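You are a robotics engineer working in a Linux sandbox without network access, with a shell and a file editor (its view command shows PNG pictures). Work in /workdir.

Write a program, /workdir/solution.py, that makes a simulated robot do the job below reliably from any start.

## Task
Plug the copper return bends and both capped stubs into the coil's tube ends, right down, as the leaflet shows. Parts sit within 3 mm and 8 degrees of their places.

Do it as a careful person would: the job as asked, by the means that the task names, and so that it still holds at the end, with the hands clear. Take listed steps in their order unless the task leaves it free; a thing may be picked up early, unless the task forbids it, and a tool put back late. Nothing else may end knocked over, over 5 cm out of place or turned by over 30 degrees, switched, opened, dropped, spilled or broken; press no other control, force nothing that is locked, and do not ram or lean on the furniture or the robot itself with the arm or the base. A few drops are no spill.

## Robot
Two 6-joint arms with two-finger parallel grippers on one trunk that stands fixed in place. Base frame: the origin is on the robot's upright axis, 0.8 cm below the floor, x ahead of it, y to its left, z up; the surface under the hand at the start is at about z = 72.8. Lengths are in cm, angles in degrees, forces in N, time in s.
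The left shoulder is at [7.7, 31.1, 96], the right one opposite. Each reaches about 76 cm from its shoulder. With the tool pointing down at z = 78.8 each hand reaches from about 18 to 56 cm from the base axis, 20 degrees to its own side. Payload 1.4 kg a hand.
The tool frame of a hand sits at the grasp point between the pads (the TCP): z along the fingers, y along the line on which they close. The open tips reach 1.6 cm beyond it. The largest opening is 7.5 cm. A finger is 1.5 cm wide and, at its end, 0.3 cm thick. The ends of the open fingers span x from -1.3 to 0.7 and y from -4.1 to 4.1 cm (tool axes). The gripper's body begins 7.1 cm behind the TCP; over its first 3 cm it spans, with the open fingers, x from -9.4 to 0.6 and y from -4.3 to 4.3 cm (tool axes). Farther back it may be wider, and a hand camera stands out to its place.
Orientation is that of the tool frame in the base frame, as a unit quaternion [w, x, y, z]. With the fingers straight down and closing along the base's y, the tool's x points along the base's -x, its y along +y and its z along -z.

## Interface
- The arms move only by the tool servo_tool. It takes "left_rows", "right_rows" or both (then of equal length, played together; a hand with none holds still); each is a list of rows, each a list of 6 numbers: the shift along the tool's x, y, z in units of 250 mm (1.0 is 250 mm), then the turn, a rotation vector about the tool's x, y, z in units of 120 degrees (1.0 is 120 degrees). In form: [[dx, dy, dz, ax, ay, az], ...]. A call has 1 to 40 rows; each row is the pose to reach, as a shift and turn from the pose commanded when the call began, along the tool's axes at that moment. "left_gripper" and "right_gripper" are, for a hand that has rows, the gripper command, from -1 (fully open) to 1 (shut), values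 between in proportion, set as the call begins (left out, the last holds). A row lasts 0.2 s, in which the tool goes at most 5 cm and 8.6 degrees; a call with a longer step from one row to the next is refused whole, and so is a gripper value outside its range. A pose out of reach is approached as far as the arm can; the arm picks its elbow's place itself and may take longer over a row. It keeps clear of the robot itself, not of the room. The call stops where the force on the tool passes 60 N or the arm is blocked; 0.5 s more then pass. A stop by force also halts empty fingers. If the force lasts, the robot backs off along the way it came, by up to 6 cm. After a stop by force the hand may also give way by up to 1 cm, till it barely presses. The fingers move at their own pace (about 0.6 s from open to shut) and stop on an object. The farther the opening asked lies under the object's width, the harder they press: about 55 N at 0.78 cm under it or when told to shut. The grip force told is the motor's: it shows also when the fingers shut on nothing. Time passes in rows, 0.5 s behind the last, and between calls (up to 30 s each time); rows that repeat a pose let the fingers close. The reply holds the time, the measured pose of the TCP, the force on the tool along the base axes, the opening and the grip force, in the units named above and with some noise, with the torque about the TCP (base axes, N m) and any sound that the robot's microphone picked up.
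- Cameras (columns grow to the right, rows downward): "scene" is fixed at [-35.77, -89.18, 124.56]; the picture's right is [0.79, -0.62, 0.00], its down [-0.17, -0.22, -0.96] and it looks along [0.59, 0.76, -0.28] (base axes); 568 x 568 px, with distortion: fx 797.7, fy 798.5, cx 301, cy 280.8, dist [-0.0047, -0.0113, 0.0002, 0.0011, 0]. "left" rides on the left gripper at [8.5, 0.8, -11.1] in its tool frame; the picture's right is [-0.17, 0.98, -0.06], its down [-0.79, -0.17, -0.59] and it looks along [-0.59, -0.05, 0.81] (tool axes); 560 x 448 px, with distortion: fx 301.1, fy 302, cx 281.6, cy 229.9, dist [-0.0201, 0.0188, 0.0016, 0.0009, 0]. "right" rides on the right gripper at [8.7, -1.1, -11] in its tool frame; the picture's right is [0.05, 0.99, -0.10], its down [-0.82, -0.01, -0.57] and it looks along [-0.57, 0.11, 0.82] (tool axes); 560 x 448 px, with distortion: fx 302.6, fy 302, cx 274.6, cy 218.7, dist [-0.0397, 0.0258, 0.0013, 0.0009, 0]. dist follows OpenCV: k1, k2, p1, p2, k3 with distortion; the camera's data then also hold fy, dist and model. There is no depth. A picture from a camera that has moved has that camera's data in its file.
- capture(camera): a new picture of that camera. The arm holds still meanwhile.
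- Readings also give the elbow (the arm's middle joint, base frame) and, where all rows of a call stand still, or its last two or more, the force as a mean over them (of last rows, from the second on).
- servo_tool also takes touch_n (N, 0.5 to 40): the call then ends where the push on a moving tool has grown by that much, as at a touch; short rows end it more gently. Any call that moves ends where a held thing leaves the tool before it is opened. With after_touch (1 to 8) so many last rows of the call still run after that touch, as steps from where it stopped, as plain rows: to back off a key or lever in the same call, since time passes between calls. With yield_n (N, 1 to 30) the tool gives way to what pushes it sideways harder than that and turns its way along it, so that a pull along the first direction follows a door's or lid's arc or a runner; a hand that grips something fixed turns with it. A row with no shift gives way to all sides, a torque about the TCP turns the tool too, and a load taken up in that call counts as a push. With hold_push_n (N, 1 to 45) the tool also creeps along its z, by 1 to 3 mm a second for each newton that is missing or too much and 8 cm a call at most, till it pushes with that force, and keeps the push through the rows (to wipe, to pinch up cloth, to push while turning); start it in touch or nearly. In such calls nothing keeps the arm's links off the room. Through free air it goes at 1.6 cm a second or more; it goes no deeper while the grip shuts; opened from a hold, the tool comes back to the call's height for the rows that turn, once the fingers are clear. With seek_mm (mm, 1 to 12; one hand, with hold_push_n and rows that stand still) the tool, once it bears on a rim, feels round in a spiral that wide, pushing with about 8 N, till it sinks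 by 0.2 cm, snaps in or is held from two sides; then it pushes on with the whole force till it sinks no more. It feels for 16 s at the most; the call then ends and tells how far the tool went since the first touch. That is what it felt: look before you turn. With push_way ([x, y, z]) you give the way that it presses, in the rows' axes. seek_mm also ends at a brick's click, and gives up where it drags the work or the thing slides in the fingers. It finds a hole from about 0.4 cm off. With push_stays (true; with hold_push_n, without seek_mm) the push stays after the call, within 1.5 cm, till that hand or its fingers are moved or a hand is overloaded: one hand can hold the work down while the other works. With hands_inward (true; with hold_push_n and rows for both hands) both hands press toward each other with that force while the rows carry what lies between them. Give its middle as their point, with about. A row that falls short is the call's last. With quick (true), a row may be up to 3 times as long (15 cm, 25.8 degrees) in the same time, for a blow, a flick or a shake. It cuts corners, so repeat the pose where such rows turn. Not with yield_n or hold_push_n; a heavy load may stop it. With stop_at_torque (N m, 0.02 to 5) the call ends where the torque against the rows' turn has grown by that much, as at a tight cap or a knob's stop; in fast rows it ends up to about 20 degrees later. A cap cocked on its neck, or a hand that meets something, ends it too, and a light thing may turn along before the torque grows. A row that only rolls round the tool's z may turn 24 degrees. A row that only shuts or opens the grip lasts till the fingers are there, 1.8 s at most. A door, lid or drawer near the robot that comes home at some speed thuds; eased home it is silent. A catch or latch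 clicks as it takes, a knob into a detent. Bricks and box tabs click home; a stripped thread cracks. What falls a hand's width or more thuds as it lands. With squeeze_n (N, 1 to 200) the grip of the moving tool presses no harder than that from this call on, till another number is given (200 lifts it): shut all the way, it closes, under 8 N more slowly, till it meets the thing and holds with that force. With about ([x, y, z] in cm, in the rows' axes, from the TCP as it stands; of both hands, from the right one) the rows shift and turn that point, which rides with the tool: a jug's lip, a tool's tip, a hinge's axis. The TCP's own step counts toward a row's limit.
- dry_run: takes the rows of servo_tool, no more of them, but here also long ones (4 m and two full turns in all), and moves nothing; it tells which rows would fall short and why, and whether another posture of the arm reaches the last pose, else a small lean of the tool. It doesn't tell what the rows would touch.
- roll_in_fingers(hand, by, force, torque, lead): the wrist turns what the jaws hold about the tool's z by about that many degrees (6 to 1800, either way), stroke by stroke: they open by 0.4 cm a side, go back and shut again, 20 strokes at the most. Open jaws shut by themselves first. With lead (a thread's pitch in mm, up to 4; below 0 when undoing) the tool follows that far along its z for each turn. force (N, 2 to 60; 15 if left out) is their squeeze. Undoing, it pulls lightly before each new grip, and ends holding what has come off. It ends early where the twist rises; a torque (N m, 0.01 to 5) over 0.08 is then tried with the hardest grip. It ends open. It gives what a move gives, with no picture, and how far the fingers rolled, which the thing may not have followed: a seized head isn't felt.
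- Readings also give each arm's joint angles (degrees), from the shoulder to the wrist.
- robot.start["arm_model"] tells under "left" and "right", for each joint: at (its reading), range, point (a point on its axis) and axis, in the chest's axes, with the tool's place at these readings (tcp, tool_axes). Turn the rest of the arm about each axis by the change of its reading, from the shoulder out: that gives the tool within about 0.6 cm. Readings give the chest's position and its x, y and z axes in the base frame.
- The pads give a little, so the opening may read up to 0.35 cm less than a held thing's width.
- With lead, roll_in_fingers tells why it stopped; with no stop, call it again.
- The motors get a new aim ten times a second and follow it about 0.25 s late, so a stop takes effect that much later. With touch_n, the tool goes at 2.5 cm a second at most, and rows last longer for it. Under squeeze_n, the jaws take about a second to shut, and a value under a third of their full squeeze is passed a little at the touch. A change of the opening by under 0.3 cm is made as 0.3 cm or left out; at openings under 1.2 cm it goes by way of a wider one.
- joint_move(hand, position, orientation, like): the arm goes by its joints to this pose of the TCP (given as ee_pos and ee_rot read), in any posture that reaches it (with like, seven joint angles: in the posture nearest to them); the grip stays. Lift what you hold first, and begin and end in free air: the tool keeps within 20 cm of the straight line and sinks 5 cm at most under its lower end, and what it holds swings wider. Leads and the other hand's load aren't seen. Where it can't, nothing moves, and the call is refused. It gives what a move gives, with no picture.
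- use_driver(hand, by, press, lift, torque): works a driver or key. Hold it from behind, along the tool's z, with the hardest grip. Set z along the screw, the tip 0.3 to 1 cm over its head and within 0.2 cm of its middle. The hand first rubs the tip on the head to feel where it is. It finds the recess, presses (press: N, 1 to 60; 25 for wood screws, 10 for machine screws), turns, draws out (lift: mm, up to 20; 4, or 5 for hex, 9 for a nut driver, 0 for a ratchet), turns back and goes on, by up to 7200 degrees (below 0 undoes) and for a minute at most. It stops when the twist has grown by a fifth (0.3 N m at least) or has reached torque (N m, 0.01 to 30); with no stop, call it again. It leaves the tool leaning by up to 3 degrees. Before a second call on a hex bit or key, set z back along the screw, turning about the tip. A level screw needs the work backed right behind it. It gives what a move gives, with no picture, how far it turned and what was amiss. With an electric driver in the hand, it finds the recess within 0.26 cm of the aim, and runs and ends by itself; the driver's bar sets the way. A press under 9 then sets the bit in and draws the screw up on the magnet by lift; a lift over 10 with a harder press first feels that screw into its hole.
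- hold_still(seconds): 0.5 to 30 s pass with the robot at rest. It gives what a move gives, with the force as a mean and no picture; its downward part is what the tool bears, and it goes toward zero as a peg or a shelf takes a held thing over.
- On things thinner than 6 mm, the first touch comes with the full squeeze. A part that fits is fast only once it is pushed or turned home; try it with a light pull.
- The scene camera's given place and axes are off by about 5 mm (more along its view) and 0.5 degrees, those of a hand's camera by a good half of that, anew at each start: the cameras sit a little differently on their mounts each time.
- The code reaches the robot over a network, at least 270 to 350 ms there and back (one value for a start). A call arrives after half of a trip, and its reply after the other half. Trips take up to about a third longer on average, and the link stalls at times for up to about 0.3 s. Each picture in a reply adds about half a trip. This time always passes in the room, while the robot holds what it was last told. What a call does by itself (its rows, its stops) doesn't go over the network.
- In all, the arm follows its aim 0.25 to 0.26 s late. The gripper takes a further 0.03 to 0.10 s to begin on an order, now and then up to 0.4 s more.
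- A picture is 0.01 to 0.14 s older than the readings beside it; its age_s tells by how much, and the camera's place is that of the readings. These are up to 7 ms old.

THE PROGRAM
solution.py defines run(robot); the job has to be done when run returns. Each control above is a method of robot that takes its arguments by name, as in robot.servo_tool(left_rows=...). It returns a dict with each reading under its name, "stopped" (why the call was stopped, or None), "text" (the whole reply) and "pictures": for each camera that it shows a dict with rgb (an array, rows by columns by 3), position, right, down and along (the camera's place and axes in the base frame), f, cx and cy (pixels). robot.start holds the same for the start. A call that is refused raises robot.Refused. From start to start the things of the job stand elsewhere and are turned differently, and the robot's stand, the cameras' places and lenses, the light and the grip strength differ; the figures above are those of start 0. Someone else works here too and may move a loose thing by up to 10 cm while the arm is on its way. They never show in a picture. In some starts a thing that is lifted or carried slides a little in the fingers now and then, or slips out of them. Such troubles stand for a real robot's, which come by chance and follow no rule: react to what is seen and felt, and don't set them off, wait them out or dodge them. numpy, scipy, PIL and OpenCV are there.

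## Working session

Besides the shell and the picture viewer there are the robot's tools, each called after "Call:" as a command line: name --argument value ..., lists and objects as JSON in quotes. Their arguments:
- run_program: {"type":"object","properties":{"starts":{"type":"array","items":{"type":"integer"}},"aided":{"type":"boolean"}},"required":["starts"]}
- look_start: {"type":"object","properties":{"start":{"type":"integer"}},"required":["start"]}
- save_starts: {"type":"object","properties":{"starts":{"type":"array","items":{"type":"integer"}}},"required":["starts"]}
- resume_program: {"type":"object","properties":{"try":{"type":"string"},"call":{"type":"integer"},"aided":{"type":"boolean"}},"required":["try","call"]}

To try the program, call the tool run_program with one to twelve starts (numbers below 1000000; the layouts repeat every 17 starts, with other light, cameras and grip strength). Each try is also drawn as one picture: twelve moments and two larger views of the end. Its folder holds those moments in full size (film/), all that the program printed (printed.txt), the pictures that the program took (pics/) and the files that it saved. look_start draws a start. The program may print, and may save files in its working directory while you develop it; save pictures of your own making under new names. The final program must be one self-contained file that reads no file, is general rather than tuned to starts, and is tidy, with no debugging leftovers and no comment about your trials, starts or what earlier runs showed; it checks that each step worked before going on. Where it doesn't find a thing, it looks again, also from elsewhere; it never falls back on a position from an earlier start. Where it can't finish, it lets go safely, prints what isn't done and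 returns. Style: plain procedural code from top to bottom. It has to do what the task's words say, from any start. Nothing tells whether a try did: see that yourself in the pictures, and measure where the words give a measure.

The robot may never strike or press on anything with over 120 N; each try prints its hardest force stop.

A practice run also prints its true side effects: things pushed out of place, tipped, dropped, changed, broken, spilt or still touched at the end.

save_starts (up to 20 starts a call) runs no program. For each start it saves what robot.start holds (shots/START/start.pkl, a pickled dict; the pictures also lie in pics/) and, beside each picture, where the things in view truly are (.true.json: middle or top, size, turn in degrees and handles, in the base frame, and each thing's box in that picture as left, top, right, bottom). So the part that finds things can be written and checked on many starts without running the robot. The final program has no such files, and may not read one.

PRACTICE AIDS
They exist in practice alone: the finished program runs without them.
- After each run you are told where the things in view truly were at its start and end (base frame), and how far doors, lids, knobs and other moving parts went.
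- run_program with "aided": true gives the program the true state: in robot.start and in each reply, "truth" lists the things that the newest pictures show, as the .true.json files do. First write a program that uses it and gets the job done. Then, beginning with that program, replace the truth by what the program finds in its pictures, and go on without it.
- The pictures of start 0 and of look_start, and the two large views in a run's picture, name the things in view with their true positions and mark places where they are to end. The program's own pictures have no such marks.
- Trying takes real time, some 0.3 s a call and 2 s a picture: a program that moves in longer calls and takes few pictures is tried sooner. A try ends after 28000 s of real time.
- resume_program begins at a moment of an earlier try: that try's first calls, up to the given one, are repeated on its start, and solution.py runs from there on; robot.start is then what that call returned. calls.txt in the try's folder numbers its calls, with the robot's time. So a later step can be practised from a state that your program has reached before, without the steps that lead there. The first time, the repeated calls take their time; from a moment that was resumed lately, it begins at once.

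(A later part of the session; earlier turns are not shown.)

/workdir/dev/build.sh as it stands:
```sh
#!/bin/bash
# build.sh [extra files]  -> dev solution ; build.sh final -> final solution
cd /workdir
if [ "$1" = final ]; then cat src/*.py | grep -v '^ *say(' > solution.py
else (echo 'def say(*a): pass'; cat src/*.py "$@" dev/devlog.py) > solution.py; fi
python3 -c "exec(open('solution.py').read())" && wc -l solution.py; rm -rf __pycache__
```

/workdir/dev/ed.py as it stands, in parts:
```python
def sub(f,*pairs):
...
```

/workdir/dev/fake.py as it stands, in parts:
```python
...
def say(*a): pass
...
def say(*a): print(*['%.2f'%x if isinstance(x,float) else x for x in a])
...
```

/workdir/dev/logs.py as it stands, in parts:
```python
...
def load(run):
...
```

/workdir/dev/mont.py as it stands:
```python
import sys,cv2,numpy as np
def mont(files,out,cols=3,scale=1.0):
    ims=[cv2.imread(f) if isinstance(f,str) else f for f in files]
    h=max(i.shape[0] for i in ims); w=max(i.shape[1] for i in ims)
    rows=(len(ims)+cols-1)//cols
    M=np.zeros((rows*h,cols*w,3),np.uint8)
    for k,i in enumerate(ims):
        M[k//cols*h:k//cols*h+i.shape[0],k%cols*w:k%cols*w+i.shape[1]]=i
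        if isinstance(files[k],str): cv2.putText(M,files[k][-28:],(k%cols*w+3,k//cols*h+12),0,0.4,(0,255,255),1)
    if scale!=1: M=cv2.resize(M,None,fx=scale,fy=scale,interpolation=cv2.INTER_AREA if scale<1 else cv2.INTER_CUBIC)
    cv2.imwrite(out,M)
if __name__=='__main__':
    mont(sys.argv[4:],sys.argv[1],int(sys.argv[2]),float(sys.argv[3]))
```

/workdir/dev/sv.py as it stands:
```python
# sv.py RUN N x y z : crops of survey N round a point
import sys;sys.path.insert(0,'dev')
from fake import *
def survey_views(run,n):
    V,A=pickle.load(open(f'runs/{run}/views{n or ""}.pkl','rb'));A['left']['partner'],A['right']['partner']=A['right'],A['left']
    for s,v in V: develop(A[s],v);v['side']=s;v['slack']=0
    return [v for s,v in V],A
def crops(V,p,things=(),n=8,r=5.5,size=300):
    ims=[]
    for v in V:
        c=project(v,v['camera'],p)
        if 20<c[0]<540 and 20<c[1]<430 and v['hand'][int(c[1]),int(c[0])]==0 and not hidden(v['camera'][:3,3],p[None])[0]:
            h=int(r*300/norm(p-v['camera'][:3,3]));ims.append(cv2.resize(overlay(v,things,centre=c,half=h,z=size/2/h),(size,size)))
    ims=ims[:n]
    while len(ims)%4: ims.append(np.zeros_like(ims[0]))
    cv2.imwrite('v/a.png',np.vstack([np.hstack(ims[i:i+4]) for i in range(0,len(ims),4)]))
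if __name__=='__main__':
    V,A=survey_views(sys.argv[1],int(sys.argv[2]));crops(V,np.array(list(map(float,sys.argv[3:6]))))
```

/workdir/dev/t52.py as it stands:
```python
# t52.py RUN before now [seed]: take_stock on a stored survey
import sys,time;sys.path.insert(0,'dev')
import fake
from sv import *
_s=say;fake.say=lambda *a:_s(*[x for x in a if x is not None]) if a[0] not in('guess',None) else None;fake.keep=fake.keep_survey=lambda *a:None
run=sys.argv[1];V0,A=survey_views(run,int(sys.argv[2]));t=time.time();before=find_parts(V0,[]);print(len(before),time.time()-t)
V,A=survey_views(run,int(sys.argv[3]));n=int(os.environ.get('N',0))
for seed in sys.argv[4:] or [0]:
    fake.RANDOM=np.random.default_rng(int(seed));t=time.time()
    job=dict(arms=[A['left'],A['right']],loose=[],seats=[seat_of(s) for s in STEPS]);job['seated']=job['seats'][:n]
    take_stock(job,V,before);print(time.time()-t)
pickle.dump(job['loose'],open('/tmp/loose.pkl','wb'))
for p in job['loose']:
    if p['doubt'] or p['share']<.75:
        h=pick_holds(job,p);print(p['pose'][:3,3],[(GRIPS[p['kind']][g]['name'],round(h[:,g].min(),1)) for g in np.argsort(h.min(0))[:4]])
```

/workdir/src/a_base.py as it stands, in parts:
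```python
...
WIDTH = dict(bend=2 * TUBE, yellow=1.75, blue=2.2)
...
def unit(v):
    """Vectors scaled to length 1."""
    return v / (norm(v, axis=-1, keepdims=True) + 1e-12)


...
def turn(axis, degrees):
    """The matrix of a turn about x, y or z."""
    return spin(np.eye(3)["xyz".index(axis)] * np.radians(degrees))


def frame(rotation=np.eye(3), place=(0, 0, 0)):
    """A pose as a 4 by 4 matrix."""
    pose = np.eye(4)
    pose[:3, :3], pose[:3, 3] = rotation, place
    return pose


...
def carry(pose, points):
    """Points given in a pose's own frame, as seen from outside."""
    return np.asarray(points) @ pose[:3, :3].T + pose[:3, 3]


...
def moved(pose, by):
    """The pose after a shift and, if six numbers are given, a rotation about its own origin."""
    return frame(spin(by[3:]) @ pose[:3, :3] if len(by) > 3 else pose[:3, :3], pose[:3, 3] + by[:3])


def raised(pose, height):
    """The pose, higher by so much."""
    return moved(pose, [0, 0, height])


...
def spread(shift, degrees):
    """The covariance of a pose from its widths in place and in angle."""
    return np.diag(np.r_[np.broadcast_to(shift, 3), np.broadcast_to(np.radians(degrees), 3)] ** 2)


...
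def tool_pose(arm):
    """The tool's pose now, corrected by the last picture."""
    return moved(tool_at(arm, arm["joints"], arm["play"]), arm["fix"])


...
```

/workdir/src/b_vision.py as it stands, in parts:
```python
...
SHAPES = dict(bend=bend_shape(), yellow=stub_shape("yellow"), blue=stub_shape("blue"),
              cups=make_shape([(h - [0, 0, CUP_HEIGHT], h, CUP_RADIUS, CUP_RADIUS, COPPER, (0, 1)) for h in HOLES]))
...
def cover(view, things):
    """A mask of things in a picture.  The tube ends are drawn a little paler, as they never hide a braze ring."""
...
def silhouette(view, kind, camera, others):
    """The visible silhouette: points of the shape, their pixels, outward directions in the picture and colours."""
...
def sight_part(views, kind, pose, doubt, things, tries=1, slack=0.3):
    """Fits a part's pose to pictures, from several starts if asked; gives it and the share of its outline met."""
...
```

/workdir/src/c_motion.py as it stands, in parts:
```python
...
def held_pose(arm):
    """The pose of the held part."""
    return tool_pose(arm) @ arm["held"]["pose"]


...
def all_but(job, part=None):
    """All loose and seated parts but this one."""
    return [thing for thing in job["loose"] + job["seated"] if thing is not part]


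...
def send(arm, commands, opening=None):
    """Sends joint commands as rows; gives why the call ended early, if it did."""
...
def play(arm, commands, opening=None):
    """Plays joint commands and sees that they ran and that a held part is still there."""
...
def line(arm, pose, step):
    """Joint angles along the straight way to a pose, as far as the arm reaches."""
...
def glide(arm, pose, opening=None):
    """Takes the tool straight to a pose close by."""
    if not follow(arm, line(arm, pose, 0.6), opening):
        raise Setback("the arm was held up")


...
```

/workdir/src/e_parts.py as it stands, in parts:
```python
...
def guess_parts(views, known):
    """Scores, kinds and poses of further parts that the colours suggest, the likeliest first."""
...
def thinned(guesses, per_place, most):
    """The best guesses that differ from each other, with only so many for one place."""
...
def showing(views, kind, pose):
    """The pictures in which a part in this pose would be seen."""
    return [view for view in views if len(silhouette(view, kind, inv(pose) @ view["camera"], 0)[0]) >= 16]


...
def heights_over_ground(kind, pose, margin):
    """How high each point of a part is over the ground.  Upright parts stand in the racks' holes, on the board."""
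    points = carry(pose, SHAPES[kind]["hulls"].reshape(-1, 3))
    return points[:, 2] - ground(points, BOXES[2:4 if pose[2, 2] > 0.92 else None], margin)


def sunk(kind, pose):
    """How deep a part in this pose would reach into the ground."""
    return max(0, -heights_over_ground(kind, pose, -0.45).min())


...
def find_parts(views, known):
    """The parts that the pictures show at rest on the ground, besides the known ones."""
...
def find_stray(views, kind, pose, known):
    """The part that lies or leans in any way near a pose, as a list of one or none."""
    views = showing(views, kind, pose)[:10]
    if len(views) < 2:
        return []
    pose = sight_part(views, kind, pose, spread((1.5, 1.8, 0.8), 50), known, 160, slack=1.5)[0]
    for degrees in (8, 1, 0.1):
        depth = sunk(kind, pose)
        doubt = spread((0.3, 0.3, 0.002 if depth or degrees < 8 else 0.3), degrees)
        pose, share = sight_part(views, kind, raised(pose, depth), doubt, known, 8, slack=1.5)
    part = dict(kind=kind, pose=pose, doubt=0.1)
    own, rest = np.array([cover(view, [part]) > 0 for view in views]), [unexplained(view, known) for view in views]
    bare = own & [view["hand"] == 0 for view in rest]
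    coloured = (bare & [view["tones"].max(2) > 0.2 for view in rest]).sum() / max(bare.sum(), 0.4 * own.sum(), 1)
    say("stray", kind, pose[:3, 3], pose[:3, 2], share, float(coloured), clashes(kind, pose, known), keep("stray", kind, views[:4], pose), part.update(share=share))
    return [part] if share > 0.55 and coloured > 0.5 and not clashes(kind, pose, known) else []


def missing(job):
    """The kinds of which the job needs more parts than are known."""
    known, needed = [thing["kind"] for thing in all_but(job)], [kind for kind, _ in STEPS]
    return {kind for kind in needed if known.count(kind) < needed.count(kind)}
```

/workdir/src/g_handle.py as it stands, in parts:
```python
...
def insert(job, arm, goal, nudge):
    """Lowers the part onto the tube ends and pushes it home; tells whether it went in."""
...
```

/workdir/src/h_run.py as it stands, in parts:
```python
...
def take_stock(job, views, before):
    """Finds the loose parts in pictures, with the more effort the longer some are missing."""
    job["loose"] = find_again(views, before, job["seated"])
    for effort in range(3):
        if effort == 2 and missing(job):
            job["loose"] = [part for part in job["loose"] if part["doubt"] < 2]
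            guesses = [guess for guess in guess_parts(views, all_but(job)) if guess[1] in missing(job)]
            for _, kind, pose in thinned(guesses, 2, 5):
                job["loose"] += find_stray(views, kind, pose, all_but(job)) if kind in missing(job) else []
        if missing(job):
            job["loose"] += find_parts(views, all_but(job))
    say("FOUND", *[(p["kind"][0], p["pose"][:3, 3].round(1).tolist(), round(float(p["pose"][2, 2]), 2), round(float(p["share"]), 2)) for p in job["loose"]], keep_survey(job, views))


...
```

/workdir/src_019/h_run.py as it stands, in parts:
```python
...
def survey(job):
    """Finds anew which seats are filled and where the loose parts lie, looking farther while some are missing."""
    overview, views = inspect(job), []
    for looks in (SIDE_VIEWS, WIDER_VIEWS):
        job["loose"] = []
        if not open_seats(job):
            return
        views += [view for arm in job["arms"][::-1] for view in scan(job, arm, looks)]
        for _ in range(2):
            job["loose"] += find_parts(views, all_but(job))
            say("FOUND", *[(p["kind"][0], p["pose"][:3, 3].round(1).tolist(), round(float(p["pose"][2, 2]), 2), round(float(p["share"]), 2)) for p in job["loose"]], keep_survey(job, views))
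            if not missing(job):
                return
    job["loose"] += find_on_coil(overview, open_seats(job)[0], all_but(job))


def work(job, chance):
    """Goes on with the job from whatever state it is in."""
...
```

```bash
cd /workdir && cat > /tmp/e.py <<'EOF'
import sys; sys.path.insert(0,'/workdir/dev')
from ed import sub
sub('e_parts.py',
(('    for degrees in (8, 1, 0.1):', '    part = dict(kind=kind, pose=pose, doubt=0.1)'), '''    pose, share = sight_part(views, kind, pose, spread(0.3, 8), known, 12, slack=1.5)
    toward = sum(unit(view["camera"][:3, 3] - pose[:3, 3]) for view in views)
    pose = moved(pose, toward / toward[2] * sunk(kind, pose))       # its distance is what the pictures tell least
'''),
('share > 0.55 and coloured > 0.5', 'share > 0.56 and coloured > 0.45'))
sub('h_run.py',
(('    for effort in range(3):', '    say("FOUND"'), '''    for _ in range(2):
        job["loose"] += find_parts(views, all_but(job)) if missing(job) else []
    job["loose"] = [part for part in job["loose"] if part["doubt"] < 1.5 and sunk(part["kind"], part["pose"]) < 0.6]
    if missing(job):
        guesses = [guess for guess in guess_parts(views, all_but(job)) if guess[1] in missing(job)]
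        for _, kind, pose in thinned(guesses, 3, 6):
            job["loose"] += find_stray(views, kind, pose, all_but(job)) if kind in missing(job) else []
        job["loose"] += find_parts(views, all_but(job)) if missing(job) else []
'''),
('"""Finds the loose parts in pictures, with the more effort the longer some are missing."""',
 '"""Finds the loose parts: first those seen before, then those plainly at rest, then strays, then doubtful ones."""'))
EOF
python3 /tmp/e.py; (N=3 OMP_NUM_THREADS=1 python3 dev/t52.py 020_start107 0 1 0 | grep -v FOUND > /tmp/a.txt;  N=5 OMP_NUM_THREADS=1 python3 dev/t52.py 020_start104 0 9 0 | grep -v FOUND >> /tmp/a.txt ) &  OMP_NUM_THREADS=1 N=5 python3 dev/t52.py 020_start104 0 5 0 1 | grep -v FOUND; wait; cat /tmp/a.txt
```

```text
9 20.72961711883545
stray bend [ -5.87  22.86 -10.59] [ 0.72 -0.02  0.7 ] 0.66 0.34 False
stray bend [ -5.8   22.95 -10.61] [ 0.71 -0.05  0.7 ] 0.63 0.35 False
stray bend [ -5.9   22.89 -10.57] [ 0.77 -0.05  0.64] 0.68 0.35 False
76.83395600318909
stray bend [ -5.85  22.87 -10.62] [ 0.7  -0.03  0.72] 0.66 0.34 False
stray bend [ -5.46  22.81 -10.96] [ 0.75 -0.07  0.66] 0.72 0.40 False
stray bend [ -5.88  22.89 -10.56] [ 0.73 -0.01  0.68] 0.65 0.35 False
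73.4929051399231
[ -2.42  23.04 -12.5 ] [((0, 27, 0, 1.4), np.float64(1.3)), ((0, 42, 0, 1.4), np.float64(2.3)), ((0, -18, 0, 2.1), np.float64(2.3)), ((24, 27, 0, 1.2), np.float64(2.4))]
9 35.91507434844971
stray bend [  0.09  23.06 -11.21] [ 0.48 -0.01  0.87] 0.86 0.93 False
32.595781326293945
[  2.37  23.18 -12.5 ] [((36, 27, 0, 1.1), np.float64(10.5)), ((48, 27, 0, 1.1), np.float64(10.9)), ((0, -18, 0, 2.1), np.float64(inf)), ((24, -18, 0, 1.9), np.float64(inf))]
[  0.09  23.06 -11.21] [((-48, -18, 0, 1.7), np.float64(7.3)), ((-75, -3, 0, 1.1), np.float64(7.4)), ((-60, -18, 0, 1.5), np.float64(7.5)), ((-60, -3, 0, 1.2), np.float64(8.1))]
9 19.96564793586731
stray bend [ -5.66  23.25 -10.98] [ 0.85 -0.07  0.53] 0.57 0.50 False
40.89924168586731
[ -2.42  23.04 -12.5 ] [((60, 27, 0, 1.0), np.float64(14.0)), ((0, -18, 0, 2.1), np.float64(inf)), ((36, -18, 0, 1.8), np.float64(inf)), ((24, -18, 0, 1.9), np.float64(inf))]
[ -5.66  23.25 -10.98] [((-75, -3, 0, 1.1), np.float64(9.0)), ((75, 27, 0, 0.9), np.float64(9.0)), ((-90, 12, 44, 0.5), np.float64(9.3)), ((-75, 12, 0, 0.9), np.float64(9.3))]
```

```bash
cd /workdir && sed -i 's/coloured > 0.45/coloured > 0.3/' src/e_parts.py && sed -n '/^def find_stray/,/^def missing/p' src/e_parts.py | cut -c1-140; python3 - <<'EOF'
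import sys;sys.path.insert(0,'dev')
from fake import *
p=frame(turn('y',46),(-4.95,22.95,-12.0));print(sunk('bend',p),carry(p,SHAPES['bend']['hulls'].reshape(-1,3))[:,2].min())
EOF
```

```text
def find_stray(views, kind, pose, known):
    """The part that lies or leans in any way near a pose, as a list of one or none."""
    views = showing(views, kind, pose)[:10]
    if len(views) < 2:
        return []
    pose = sight_part(views, kind, pose, spread((1.5, 1.8, 0.8), 50), known, 160, slack=1.5)[0]
    pose, share = sight_part(views, kind, pose, spread(0.3, 8), known, 12, slack=1.5)
    toward = sum(unit(view["camera"][:3, 3] - pose[:3, 3]) for view in views)
    pose = moved(pose, toward / toward[2] * sunk(kind, pose))       # its distance is what the pictures tell least
    part = dict(kind=kind, pose=pose, doubt=0.1)
    own, rest = np.array([cover(view, [part]) > 0 for view in views]), [unexplained(view, known) for view in views]
    bare = own & [view["hand"] == 0 for view in rest]
    coloured = (bare & [view["tones"].max(2) > 0.2 for view in rest]).sum() / max(bare.sum(), 0.4 * own.sum(), 1)
    say("stray", kind, pose[:3, 3], pose[:3, 2], share, float(coloured), clashes(kind, pose, known), keep("stray", kind, views[:4], pose), p
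    return [part] if share > 0.56 and coloured > 0.3 and not clashes(kind, pose, known) else []


def missing(job):
0.9064269871904802 -12.40642698719048
```

```bash
cd /workdir && cat > /tmp/e.py <<'EOF'
import sys; sys.path.insert(0,'/workdir/dev')
from ed import sub
sub('e_parts.py',
('''    pose = moved(pose, toward / toward[2] * sunk(kind, pose))       # its distance is what the pictures tell least
''', '''    afloat = max(0, heights_over_ground(kind, pose, 0.35).min())
    if afloat < 1:                      # the ground tells its distance better than the pictures do
        pose = moved(pose, toward / toward[2] * (sunk(kind, pose) - afloat))
'''))
EOF
python3 /tmp/e.py; (N=0 OMP_NUM_THREADS=1 python3 dev/t52.py 020_start104 0 1 0 | grep -v FOUND > /tmp/a.txt ) &  OMP_NUM_THREADS=1 N=5 python3 dev/t52.py 020_start104 0 5 0 | grep -v FOUND; wait; cat /tmp/a.txt
cat > dev/faults2.py <<'EOF'


# ---- practice only: lets parts fall just after they were lifted, to exercise the recovery
_pull, DROPS = pull, {}
def pull(arm):
    _pull(arm)
    rng = DROPS.setdefault('rng', np.random.default_rng(int(abs(arm['tool'][0, 3]) * 1e4)))
    kind = arm['held']['kind']; DROPS[kind] = DROPS.get(kind, 0) + 1
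    when = DROPS.setdefault('when', dict(bend=[1 + rng.integers(2), 4 + rng.integers(3)], **{rng.choice(['blue', 'yellow']): [1]}))
    if DROPS[kind] in when.get(kind, []):
        glide(arm, raised(tool_pose(arm), rng.uniform(0.2, 1.5))); say('DROP', kind, held_pose(arm)[:3, 3])
        send(arm, line(arm, raised(tool_pose(arm), 1), 0.6), WIDTH[kind] + 0.8)
        send(arm, line(arm, raised(tool_pose(arm), 4), 1.5)); play(arm, [arm['command']] * 4, 0)
EOF
dev/build.sh dev/faults2.py
```

```text
9 20.35887122154236
stray bend [ -5.87  22.86 -10.59] [ 0.72 -0.02  0.7 ] 0.66 0.34 False
35.1913046836853
[ -2.42  23.04 -12.5 ] [((36, 12, 0, 1.2), np.float64(16.1)), ((24, 12, 0, 1.3), np.float64(16.2)), ((48, 12, 0, 1.1), np.float64(16.6)), ((36, 27, 0, 1.1), np.float64(16.7))]
[ -5.87  22.86 -10.59] [((90, 12, 0, 0.5), np.float64(5.3)), ((-90, 12, 0, 0.5), np.float64(5.3)), ((-90, 12, 22, 0.5), np.float64(5.8)), ((-90, 27, 0, 0.5), np.float64(5.9))]
9 20.40881633758545
stray bend [ -5.5   23.1  -11.01] [ 0.69 -0.09  0.72] 0.70 0.56 False
37.23661518096924
[ -2.42  23.04 -12.5 ] [((24, 12, 0, 1.3), np.float64(15.7)), ((24, 27, 0, 1.2), np.float64(15.9)), ((36, 27, 0, 1.1), np.float64(16.2)), ((36, 12, 0, 1.2), np.float64(16.3))]
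[ -5.5   23.1  -11.01] [((90, 12, 62, 0.5), np.float64(7.0)), ((-90, 12, 62, 0.5), np.float64(7.5)), ((75, 12, 0, 0.9), np.float64(7.8)), ((75, 27, 0, 0.9), np.float64(8.1))]
1928 solution.py
```

```bash
cd /workdir && OMP_NUM_THREADS=1 N=5 python3 dev/t52.py 020_start104 0 5 0 >/dev/null; python3 - <<'EOF'
import sys;sys.path.insert(0,'dev')
from sv import *
L=pickle.load(open('/tmp/loose.pkl','rb'));p=L[-1]['pose'];print(p)
V,A=survey_views('020_start104',5);print([(len(silhouette(v,'bend',inv(p)@v['camera'],0)[0]),len(silhouette(v,'bend',inv(p)@v['camera'],cover(v,L[:-1]))[0])) for v in showing(V,'bend',p)])
crops(V,carry(p,[0,0,2]),[('bend',p),('bend',L[-2]['pose'],(255,255,0))],8,size=240)
EOF
```

```text
[[ -0.63  -0.3    0.72  -5.87]
 [  0.41  -0.91  -0.02  22.86]
 [  0.66   0.28   0.7  -10.59]
 [  0.     0.     0.     1.  ]]
[(30, 21), (44, 41), (72, 44), (70, 42), (72, 56), (70, 50), (72, 57)]
```

View /workdir/v/a.png

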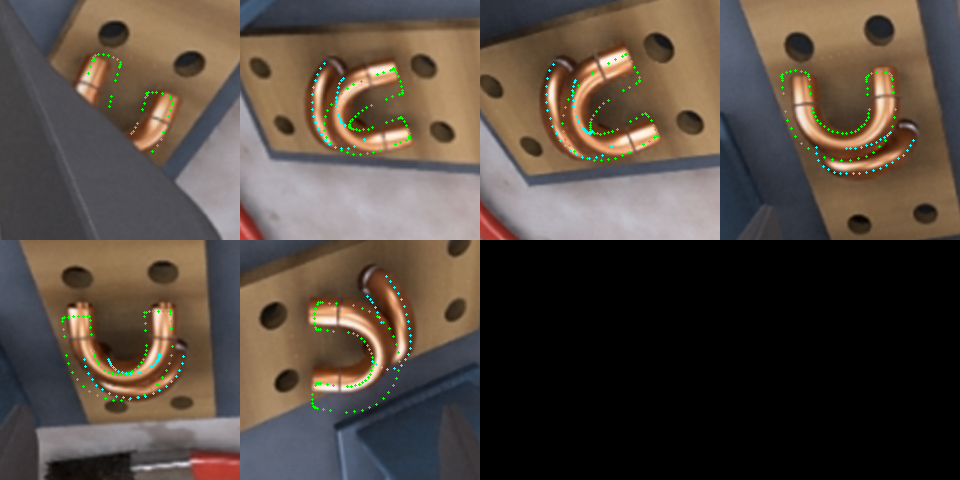

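Call:
run_program --starts '[70,71,73,74,76,77,80,82,84]' --aided true

```text
start 70: the program ran to its end; ended at 2743 s after 1073 calls; force stops 0; side effects: none; picture: runs/021_start70/film.png
truly, at the start (base frame, cm): return bend middle [37.5, 26.6, 74.2], turned 95.0 degrees; return bend middle [42.2, 27.0, 74.2], turned 95.0 degrees; return bend middle [46.8, 27.5, 74.2], turned 95.0 degrees; return bend middle [51.5, 27.9, 74.2], turned 95.0 degrees; return bend middle [44.4, -23.5, 74.2], turned 24.0 degrees; return bend middle [43.4, -28.8, 73.4], turned -47.0 degrees; return bend middle [55.5, -17.7, 74.2], turned 95.0 degrees; yellow capped inlet stub middle [42.2, -11.9, 75.9], turned -92.0 degrees; blue capped outlet stub middle [39.4, -22.5, 75.9], turned 123.0 degrees; evaporator coil middle [51.2, 4.9, 78.6], turned -85.0 degrees; coil job board middle [46.5, 4.4, 72.5], turned -85.0 degrees
truly, at the end (base frame, cm): return bend middle [49.6, 5.6, 85.6], turned 95.0 degrees; return bend middle [52.2, 11.2, 85.6], turned 95.0 degrees; return bend middle [53.4, -3.0, 85.6], turned 95.0 degrees; return bend middle [50.2, -1.5, 85.6], turned 95.0 degrees; return bend middle [52.3, -7.6, 85.6], turned -25.0 degrees; return bend middle [48.9, 12.7, 85.6], turned -85.0 degrees; return bend middle [52.8, 4.1, 85.6], turned 95.0 degrees; yellow capped inlet stub middle [42.2, -11.9, 75.9], turned -92.0 degrees; blue capped outlet stub middle [36.3, -24.8, 72.5], turned -177.0 degrees; paint brush middle [60.8, 32.3, 72.5], turned -80.0 degrees; sponge middle [66.3, -42.3, 73.2]; long screwdriver middle [58.8, 60.8, 73.1], turned -81.0 degrees
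truly, parts that move: long nose pliers handle turns from 0 (shut) to 35 (open) degrees: -0 at the start, -0 to -0 on the way, -0 at the end; degreaser spray trigger turns from 0 (shut) to 20 (open) degrees: -0 at the start, -0 to -0 on the way, -0 at the end; bench scale tare button slides from 0 (shut) to 2 (open) mm: -0 at the start, -0 to -0 on the way, -0 at the end
Setback with 1 parts in: the part slipped out of the fingers.
Setback with 2 parts in: the part sits badly in the fingers.
Setback with 2 parts in: the part slipped out of the fingers.
Setback with 5 parts in: a part is not where it was seen.
Setback with 6 parts in: a part may not sit in its place.
Setback with 7 parts in: the part slipped out of the fingers.
Setback with 7 parts in: no part for the next place was found.
Setback with 7 parts in: no part for the next place was found.
Setback with 7 parts in: no part for the next place was found.
Setback with 7 parts in: no part for the next place was found.
Setback with 7 parts in: no part for the next place was found.
Not done: blue capped outlet stub in tube ends (8,).
Not done: yellow capped inlet stub in tube ends (0,).
7 of 9 parts are in place.
calls 1074 real 3557 cpu 660

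start 71: the program ran to its end; ended at 2485 s after 1119 calls; force stops 0; side effects: none; picture: runs/021_start71/film.png
truly, at the start (base frame, cm): return bend middle [29.7, 30.7, 75.5], turned 12.0 degrees; return bend middle [34.9, 36.8, 75.5], turned 96.0 degrees; return bend middle [39.7, 37.3, 75.5], turned 96.0 degrees; return bend middle [45.4, 43.3, 75.1], turned -49.0 degrees; return bend middle [40.4, -17.2, 73.7], turned -16.0 degrees; return bend middle [44.5, -9.5, 75.5], turned 96.0 degrees; return bend middle [49.3, -9.0, 75.5], turned 96.0 degrees; yellow capped inlet stub middle [32.4, -3.5, 77.2], turned -48.0 degrees; blue capped outlet stub middle [34.4, -14.8, 77.2], turned -73.0 degrees; evaporator coil middle [44.5, 14.2, 80.0], turned -84.0 degrees; coil job board middle [39.7, 13.7, 73.7], turned -84.0 degrees; coil leaflet middle [61.0, 3.7, 86.0], turned -84.0 degrees; sponge middle [55.3, -26.5, 74.4]; paint brush middle [53.7, 41.8, 73.6], turned -85.0 degrees
truly, at the end (base frame, cm): return bend middle [45.4, 20.6, 87.1], turned 96.0 degrees; return bend middle [42.0, 22.1, 87.1], turned -84.0 degrees; return bend middle [43.5, 7.5, 87.1], turned -84.0 degrees; return bend middle [46.1, 13.3, 87.1], turned -84.0 degrees; return bend middle [42.8, 14.8, 87.1], turned 96.0 degrees; return bend middle [45.7, 1.3, 87.1], turned 156.0 degrees; return bend middle [46.9, 6.0, 87.1], turned -85.0 degrees; yellow capped inlet stub middle [41.5, 27.6, 88.8], turned 18.0 degrees; blue capped outlet stub middle [44.8, 26.1, 88.8], turned -21.0 degrees; paint brush middle [53.7, 41.8, 73.6], turned -85.0 degrees; evaporator coil middle [44.4, 14.1, 80.0], turned -84.0 degrees; sponge middle [55.3, -26.5, 74.4];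 wire brush middle [62.7, 39.1, 74.8], turned -84.0 degrees; coil job board middle [39.7, 13.6, 73.7], turned -84.0 degrees
truly, parts that move: long nose pliers handle turns from 0 (shut) to 35 (open) degrees: -0 at the start, -0 to -0 on the way, -0 at the end; degreaser spray trigger turns from 0 (shut) to 20 (open) degrees: -0 at the start, -0 to -0 on the way, -0 at the end
Setback with 0 parts in: the part slipped out of the fingers.
Setback with 5 parts in: the part slipped out of the fingers.
Setback with 5 parts in: a grip missed its part.
Setback with 5 parts in: the part slipped out of the fingers.
Setback with 5 parts in: a part is not where it was seen.
Setback with 5 parts in: the part slipped out of the fingers.
Setback with 8 parts in: the part slipped out of the fingers.
9 of 9 parts are in place.
calls 1120 real 3459 cpu 538

start 73: the program ran to its end; ended at 1583 s after 721 calls; force stops 0; side effects: none; picture: runs/021_start73/film.png
truly, at the start (base frame, cm): return bend middle [41.4, 30.1, 74.2], turned 75.0 degrees; return bend middle [45.3, 29.8, 74.2], turned -59.0 degrees; return bend middle [51.5, 39.0, 74.2], turned 94.0 degrees; return bend middle [56.2, 39.3, 74.2], turned 94.0 degrees; return bend middle [51.6, -15.1, 73.4], turned -84.0 degrees; return bend middle [55.1, -7.2, 74.2], turned 94.0 degrees; return bend middle [61.0, -14.4, 73.4], turned 137.0 degrees; yellow capped inlet stub middle [43.2, -6.7, 75.9], turned -177.0 degrees; blue capped outlet stub middle [43.6, -12.8, 75.9], turned -17.0 degrees; evaporator coil middle [55.6, 16.0, 78.6], turned -86.0 degrees; coil job board middle [50.9, 15.7, 72.5], turned -86.0 degrees
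truly, at the end (base frame, cm): return bend middle [57.8, 8.1, 85.6], turned -86.0 degrees; return bend middle [56.8, 22.5, 85.6], turned 94.0 degrees; return bend middle [64.4, 33.1, 72.1], turned -125.0 degrees; return bend middle [54.1, 16.8, 85.6], turned -86.0 degrees; return bend middle [57.3, 15.3, 85.6], turned 94.0 degrees; return bend middle [54.6, 9.6, 85.6], turned 95.0 degrees; yellow capped inlet stub middle [43.2, -6.6, 75.9], turned -177.0 degrees; blue capped outlet stub middle [43.6, -12.7, 75.9], turned -17.0 degrees
truly, parts that move: degreaser spray trigger turns from 0 (shut) to 20 (open) degrees: -0 at the start, -0 to -0 on the way, -0 at the end; long nose pliers handle turns from 0 (shut) to 35 (open) degrees: 0 at the start, 0 to 0 on the way, 0 at the end
Setback with 0 parts in: the part slipped out of the fingers.
Setback with 4 parts in: the part slipped out of the fingers.
Setback with 6 parts in: no part can be gripped.
Setback with 6 parts in: no part can be gripped.
Setback with 6 parts in: no part can be gripped.
Setback with 6 parts in: no part can be gripped.
Setback with 6 parts in: no part can be gripped.
Setback with 6 parts in: no part can be gripped.
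Not done: return bend in tube ends (7, 15).
Not done: blue capped outlet stub in tube ends (8,).
Not done: yellow capped inlet stub in tube ends (0,).
6 of 9 parts are in place.
calls 722 real 1962 cpu 179

start 74: the program ran to its end; ended at 2151 s after 928 calls; force stops 0; side effects: coil inlet on the floor; picture: runs/021_start74/film.png
truly, at the start (base frame, cm): return bend middle [39.2, 16.4, 74.5], turned 85.0 degrees; return bend middle [39.7, 21.6, 74.5], turned -6.0 degrees; return bend middle [47.7, 26.5, 72.3], turned -32.0 degrees; return bend middle [52.7, 22.1, 74.1], turned 93.0 degrees; return bend middle [40.3, -32.5, 74.5], turned 85.0 degrees; return bend middle [45.2, -32.9, 74.5], turned 85.0 degrees; return bend middle [50.2, -33.3, 74.5], turned 85.0 degrees; yellow capped inlet stub middle [35.5, -29.8, 76.3], turned -106.0 degrees; blue capped outlet stub middle [33.4, -36.9, 76.3], turned -54.0 degrees; evaporator coil middle [49.6, -8.8, 79.2], turned -95.0 degrees; coil job board middle [44.7, -8.5, 72.7], turned -95.0 degrees; coil leaflet middle [65.0, -23.6, 85.0], turned -95.0 degrees
truly, at the end (base frame, cm): return bend middle [51.8, -2.3, 86.6], turned 85.0 degrees; return bend middle [47.5, -15.3, 86.6], turned -95.0 degrees; return bend middle [48.1, -7.8, 86.6], turned -95.0 degrees; return bend middle [48.7, -0.2, 86.6], turned 85.0 degrees; return bend middle [50.6, -17.5, 86.6], turned 85.0 degrees; return bend middle [48.6, -22.1, 86.6], turned -34.0 degrees; return bend middle [51.2, -9.9, 86.6], turned 85.0 degrees; blue capped outlet stub middle [52.3, 3.3, 88.3], turned 69.0 degrees; thermostat dial middle [33.2, 82.9, 85.2], turned to -50.0 degrees (shut -50.0, open 50.0); sponge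 middle [61.7, -53.5, 73.3]; degreaser spray trigger middle [72.2, -55.2, 94.2], turned to -0.0 degrees (shut 0.0, open 20.0); wiring loom middle [57.4, 74.2, 81.2]; control box middle [39.2, 84.8, 80.4], turned 26.0 degrees; fan selector middle [33.6, 87.8, 85.2], turned to -45.0 degrees (shut -45.0, open 45.0); fresh air lever middle [44.7, 87.4, 93.2], slid to 0.0 (shut 0.0, open 4.5)
truly, parts that move: degreaser spray trigger turns from 0 (shut) to 20 (open) degrees: -0 at the start, -0 to -0 on the way, -0 at the end; long nose pliers handle turns from 0 (shut) to 35 (open) degrees: -0 at the start, -0 to -0 on the way, -0 at the end; thermostat dial turns from -50 (shut) to 50 (open) degrees: -50 at the start, -50 to -50 on the way, -50 at the end; fan selector turns from -45 (shut) to 45 (open) degrees: -45 at the start, -45 to -45 on the way, -45 at the end; fresh air lever slides from 0 (shut) to 45 (open) mm: 0 at the start, 0 to 0 on the way, 0 at the end
Setback with 0 parts in: the part slipped out of the fingers.
Setback with 8 parts in: the part slipped out of the fingers.
Setback with 8 parts in: no part for the next place was found.
Setback with 8 parts in: no part for the next place was found.
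Setback with 8 parts in: no part for the next place was found.
Setback with 8 parts in: no part for the next place was found.
Setback with 8 parts in: no part for the next place was found.
Not done: yellow capped inlet stub in tube ends (0,).
8 of 9 parts are in place.
calls 929 real 2945 cpu 544

start 76: the program ran to its end; ended at 2246 s after 913 calls; force stops 0; side effects: coil inlet was dropped, not set down; picture: runs/021_start76/film.png
truly, at the start (base frame, cm): return bend middle [37.7, 15.0, 74.3], turned -117.0 degrees; return bend middle [42.2, 27.5, 74.3], turned 87.0 degrees; return bend middle [35.6, 34.6, 73.5], turned -164.0 degrees; return bend middle [51.6, 27.0, 74.3], turned 87.0 degrees; return bend middle [39.8, -18.5, 74.3], turned 87.0 degrees; return bend middle [44.5, -18.8, 74.3], turned 87.0 degrees; return bend middle [49.7, -26.0, 74.0], turned -91.0 degrees; yellow capped inlet stub middle [31.3, -12.8, 75.1], turned -148.0 degrees; blue capped outlet stub middle [30.6, -25.7, 75.1], turned -122.0 degrees; evaporator coil middle [48.0, 4.1, 78.8], turned -93.0 degrees; coil job board middle [43.3, 4.4, 72.6], turned -93.0 degrees; coil leaflet middle [64.1, -10.2, 84.9], turned -93.0 degrees; sponge middle [58.4, -42.9, 73.3]
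truly, at the end (base frame, cm): return bend middle [46.9, 12.3, 85.7], turned -92.0 degrees; return bend middle [49.9, 10.3, 85.7], turned 87.0 degrees; return bend middle [49.5, 3.2, 85.7], turned 87.0 degrees; return bend middle [46.5, 5.1, 85.7], turned 87.0 degrees; return bend middle [49.2, -4.0, 85.7], turned 87.0 degrees; return bend middle [46.2, -2.0, 85.7], turned 88.0 degrees; return bend middle [47.4, -8.4, 85.7], turned -33.0 degrees; blue capped outlet stub middle [50.1, 15.7, 87.4], turned -97.0 degrees; sponge middle [58.4, -42.9, 73.3]; paint brush middle [61.2, 31.0, 72.4], turned -80.0 degrees
truly, parts that move: long nose pliers handle turns from 0 (shut) to 35 (open) degrees: -0 at the start, -0 to -0 on the way, -0 at the end; degreaser spray trigger turns from 0 (shut) to 20 (open) degrees: -0 at the start, -0 to -0 on the way, -0 at the end
Setback with 1 parts in: the part slipped out of the fingers.
Setback with 3 parts in: the part slipped out of the fingers.
Setback with 8 parts in: the part slipped out of the fingers.
Setback with 8 parts in: no part for the next place was found.
Setback with 8 parts in: no part for the next place was found.
Setback with 8 parts in: no part for the next place was found.
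Setback with 8 parts in: no part for the next place was found.
Setback with 8 parts in: no part for the next place was found.
Not done: yellow capped inlet stub in tube ends (0,).
8 of 9 parts are in place.
calls 914 real 4241 cpu 1451

start 77: the program ran to its end; ended at 2075 s after 870 calls; force stops 0; side effects: none; picture: runs/021_start77/film.png
truly, at the start (base frame, cm): return bend middle [44.6, 8.5, 74.1], turned 91.0 degrees; return bend middle [52.9, 20.4, 74.1], turned 84.0 degrees; return bend middle [57.6, 19.9, 74.1], turned 84.0 degrees; return bend middle [62.3, 19.4, 74.1], turned 84.0 degrees; return bend middle [48.0, -25.8, 74.1], turned 84.0 degrees; return bend middle [52.1, -32.2, 73.7], turned -52.0 degrees; return bend middle [57.4, -26.8, 74.1], turned 84.0 degrees; yellow capped inlet stub middle [41.4, -21.4, 75.7], turned 25.0 degrees; blue capped outlet stub middle [40.5, -31.9, 74.9], turned 112.0 degrees; evaporator coil middle [57.5, -3.4, 78.5], turned -96.0 degrees; coil job board middle [52.8, -2.9, 72.3], turned -96.0 degrees; coil leaflet middle [72.7, -18.6, 84.6], turned -96.0 degrees
truly, at the end (base frame, cm): return bend middle [58.5, -4.4, 85.5], turned 84.0 degrees; return bend middle [59.2, 2.8, 85.5], turned 85.0 degrees; return bend middle [55.5, -2.3, 85.5], turned -96.0 degrees; return bend middle [56.2, 4.9, 85.5], turned 84.0 degrees; return bend middle [57.8, -11.6, 85.5], turned 84.0 degrees; return bend middle [54.9, -9.5, 85.5], turned -95.0 degrees; return bend middle [60.6, -27.2, 72.9], turned 81.0 degrees; yellow capped inlet stub middle [41.4, -21.4, 75.7], turned 25.0 degrees; blue capped outlet stub middle [40.5, -31.9, 74.9], turned 112.0 degrees; sponge middle [64.9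, -51.8, 73.0]
truly, parts that move: long nose pliers handle turns from 0 (shut) to 35 (open) degrees: -0 at the start, -0 to -0 on the way, -0 at the end; degreaser spray trigger turns from 0 (shut) to 20 (open) degrees: -0 at the start, -0 to -0 on the way, -0 at the end
Setback with 0 parts in: the part slipped out of the fingers.
Setback with 1 parts in: the part slipped out of the fingers.
Setback with 1 parts in: the part slipped out of the fingers.
Setback with 3 parts in: the part slipped out of the fingers.
Setback with 6 parts in: no part can be gripped.
Setback with 6 parts in: no part can be gripped.
Setback with 6 parts in: no part can be gripped.
Setback with 6 parts in: no part can be gripped.
Setback with 6 parts in: no part can be gripped.
Setback with 6 parts in: no part can be gripped.
Not done: return bend in tube ends (7, 15).
Not done: blue capped outlet stub in tube ends (8,).
Not done: yellow capped inlet stub in tube ends (0,).
6 of 9 parts are in place.
calls 871 real 2947 cpu 535

start 80: the program ran to its end; ended at 1310 s after 665 calls; force stops 0; side effects: none; picture: runs/021_start80/film.png
truly, at the start (base frame, cm): return bend middle [35.4, 10.8, 74.7], turned 144.0 degrees; return bend middle [41.5, 16.7, 74.7], turned -94.0 degrees; return bend middle [46.2, 16.3, 74.7], turned 86.0 degrees; return bend middle [51.0, 15.9, 74.7], turned 86.0 degrees; return bend middle [37.9, -29.9, 74.7], turned 86.0 degrees; return bend middle [39.7, -37.2, 74.3], turned -84.0 degrees; return bend middle [47.8, -37.1, 74.3], turned 38.0 degrees; yellow capped inlet stub middle [31.6, -24.5, 76.4], turned 33.0 degrees; blue capped outlet stub middle [29.8, -36.8, 75.5], turned 82.0 degrees; evaporator coil middle [46.8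, -7.2, 79.2], turned -94.0 degrees; coil job board middle [42.1, -6.8, 73.0], turned -94.0 degrees; coil leaflet middle [62.5, -21.9, 85.3], turned -94.0 degrees; sponge middle [55.7, -49.1, 73.6]
truly, at the end (base frame, cm): return bend middle [48.3, -8.2, 86.2], turned 86.0 degrees; return bend middle [45.3, -6.1, 86.2], turned -95.0 degrees; return bend middle [45.9, 1.1, 86.2], turned 86.0 degrees; return bend middle [48.9, -0.9, 86.2], turned 86.0 degrees; return bend middle [45.8, -19.8, 86.2], turned -34.0 degrees; return bend middle [47.8, -15.4, 86.2], turned 85.0 degrees; return bend middle [44.8, -13.4, 86.2], turned 85.0 degrees; yellow capped inlet stub middle [46.3, 6.5, 87.9], turned 19.0 degrees; blue capped outlet stub middle [49.3, 4.5, 87.9], turned 62.0 degrees; sponge middle [55.7, -49.1, 73.6]; thermostat dial middle [30.2, 84.5, 85.5], turned to -50.0 degrees (shut -50.0, open 50.0); degreaser spray trigger middle [70.4, -53.1, 94.5], turned to -0.0 degrees (shut 0.0, open 20.0); wiring loom middle [54.5, 75.9, 81.5]; long screwdriver middle [63.5, 46.7, 73.7], turned -90.0 degrees; control box middle [36.3, 86.4, 80.7], turned 27.0 degrees; coil leaflet middle [62.5, -21.9, 85.3], turned -94.0 degrees
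truly, parts that move: degreaser spray trigger turns from 0 (shut) to 20 (open) degrees: -0 at the start, -0 to -0 on the way, -0 at the end; long nose pliers handle turns from 0 (shut) to 35 (open) degrees: -0 at the start, -0 to -0 on the way, -0 at the end; thermostat dial turns from -50 (shut) to 50 (open) degrees: -50 at the start, -50 to -50 on the way, -50 at the end; fresh air lever slides from 0 (shut) to 45 (open) mm: 0 at the start, 0 to 0 on the way, 0 at the end
Setback with 1 parts in: the part slipped out of the fingers.
Setback with 3 parts in: the part slipped out of the fingers.
Setback with 8 parts in: the part slipped out of the fingers.
9 of 9 parts are in place.
calls 666 real 1760 cpu 192

start 82: the program ran to its end; ended at 2343 s after 1057 calls; force stops 0; side effects: none; picture: runs/021_start82/film.png
truly, at the start (base frame, cm): return bend middle [30.6, 25.2, 73.5], turned 53.0 degrees; return bend middle [36.9, 39.8, 73.9], turned 95.0 degrees; return bend middle [41.6, 40.2, 73.9], turned 95.0 degrees; return bend middle [40.2, 47.9, 73.0], turned -5.0 degrees; return bend middle [38.4, 1.9, 73.9], turned 49.0 degrees; return bend middle [46.0, -13.1, 73.0], turned 3.0 degrees; return bend middle [50.3, -4.8, 73.9], turned 95.0 degrees; yellow capped inlet stub middle [34.0, -6.3, 75.5], turned 33.0 degrees; blue capped outlet stub middle [35.6, -14.3, 74.7], turned -96.0 degrees; evaporator coil middle [45.9, 17.7, 78.3], turned -85.0 degrees; coil job board middle [41.3, 17.3, 72.2], turned -85.0 degrees; sponge middle [58.9, -25.8, 72.9]; paint brush middle [54.9, 45.8, 72.0], turned -78.0 degrees; coil leaflet middle [63.9, 5.8, 84.5], turned -85.0 degrees
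truly, at the end (base frame, cm): return bend middle [47.5, 16.9, 85.1], turned -85.0 degrees; return bend middle [47.0, 5.3, 85.1], turned -25.0 degrees; return bend middle [43.7, 25.5, 85.1], turned -85.0 degrees; return bend middle [44.3, 18.4, 85.1], turned -85.0 degrees; return bend middle [46.9, 24.0, 85.1], turned 95.0 degrees; return bend middle [44.9, 11.3, 85.1], turned 95.0 degrees; return bend middle [48.1, 9.8, 85.1], turned 95.0 degrees; yellow capped inlet stub middle [43.2, 30.8, 86.8], turned 115.0 degrees; blue capped outlet stub middle [46.4, 29.3, 86.8], turned -48.0 degrees; paint brush middle [54.9, 45.8, 72.0], turned -78.0 degrees; evaporator coil middle [45.9, 17.7, 78.3], turned -85.0 degrees; coil job board middle [41.3, 17.3, 72.2], turned -85.0 degrees; wire brush middle [63.4, 42.4, 73.2], turned -70.0 degrees; sponge middle [58.9, -25.8, 72.9]
truly, parts that move: long nose pliers handle turns from 0 (shut) to 35 (open) degrees: -0 at the start, -0 to -0 on the way, -0 at the end; degreaser spray trigger turns from 0 (shut) to 20 (open) degrees: -0 at the start, -0 to -0 on the way, -0 at the end
Setback with 0 parts in: the part slipped out of the fingers.
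Setback with 4 parts in: the part slipped out of the fingers.
Setback with 6 parts in: the held part could not be measured.
Setback with 6 parts in: the held part could not be measured.
Setback with 6 parts in: the held part could not be measured.
Setback with 6 parts in: the held part could not be measured.
Setback with 6 parts in: the held part could not be measured.
Setback with 8 parts in: the part slipped out of the fingers.
Setback with 8 parts in: the part slipped out of the fingers.
Setback with 9 parts in: the arm was held up.
9 of 9 parts are in place.
calls 1058 real 3005 cpu 316

start 84: the program ran to its end; ended at 1806 s after 861 calls; force stops 0; side effects: none; picture: runs/021_start84/film.png
truly, at the start (base frame, cm): return bend middle [42.5, 8.1, 73.8], turned 114.0 degrees; return bend middle [50.4, 20.4, 73.8], turned 84.0 degrees; return bend middle [55.1, 19.9, 73.8], turned 84.0 degrees; return bend middle [59.9, 19.4, 73.8], turned 84.0 degrees; return bend middle [45.4, -26.1, 73.8], turned 84.0 degrees; return bend middle [52.5, -34.3, 72.9], turned 176.0 degrees; return bend middle [54.9, -27.1, 73.8], turned 84.0 degrees; yellow capped inlet stub middle [41.9, -18.6, 75.4], turned 43.0 degrees; blue capped outlet stub middle [38.2, -23.0, 75.4], turned 20.0 degrees; evaporator coil middle [55.0, -3.6, 78.3], turned -96.0 degrees; coil job board middle [50.3, -3.1, 72.0], turned -96.0 degrees; coil leaflet middle [70.2, -18.8, 84.3], turned -96.0 degrees
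truly, at the end (base frame, cm): return bend middle [56.2, -4.7, 85.3], turned 84.0 degrees; return bend middle [52.5, -9.9, 85.3], turned 84.0 degrees; return bend middle [53.2, -2.6, 85.3], turned -96.0 degrees; return bend middle [56.9, 2.5, 85.3], turned 84.0 degrees; return bend middle [53.9, 4.6, 85.3], turned 84.0 degrees; return bend middle [55.4, -12.0, 85.3], turned -96.0 degrees; return bend middle [53.5, -16.3, 85.3], turned -36.0 degrees; yellow capped inlet stub middle [54.5, 10.0, 87.0], turned 87.0 degrees; blue capped outlet stub middle [57.4, 7.9, 87.0], turned 40.0 degrees; sponge middle [61.9, -52.8, 72.7]; degreaser spray trigger middle [74.0, -44.9, 93.6], turned to -0.0 degrees (shut 0.0, open 20.0)
truly, parts that move: degreaser spray trigger turns from 0 (shut) to 20 (open) degrees: -0 at the start, -0 to -0 on the way, -0 at the end; long nose pliers handle turns from 0 (shut) to 35 (open) degrees: -0 at the start, -0 to -0 on the way, -0 at the end; bench scale tare button slides from 0 (shut) to 2 (open) mm: -0 at the start, -0 to -0 on the way, -0 at the end
Setback with 0 parts in: the part slipped out of the fingers.
Setback with 1 parts in: the part slipped out of the fingers.
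Setback with 1 parts in: a part is not where it was seen.
Setback with 2 parts in: the part slipped out of the fingers.
Setback with 5 parts in: a part may not sit in its place.
9 of 9 parts are in place.
calls 862 real 2474 cpu 287
```

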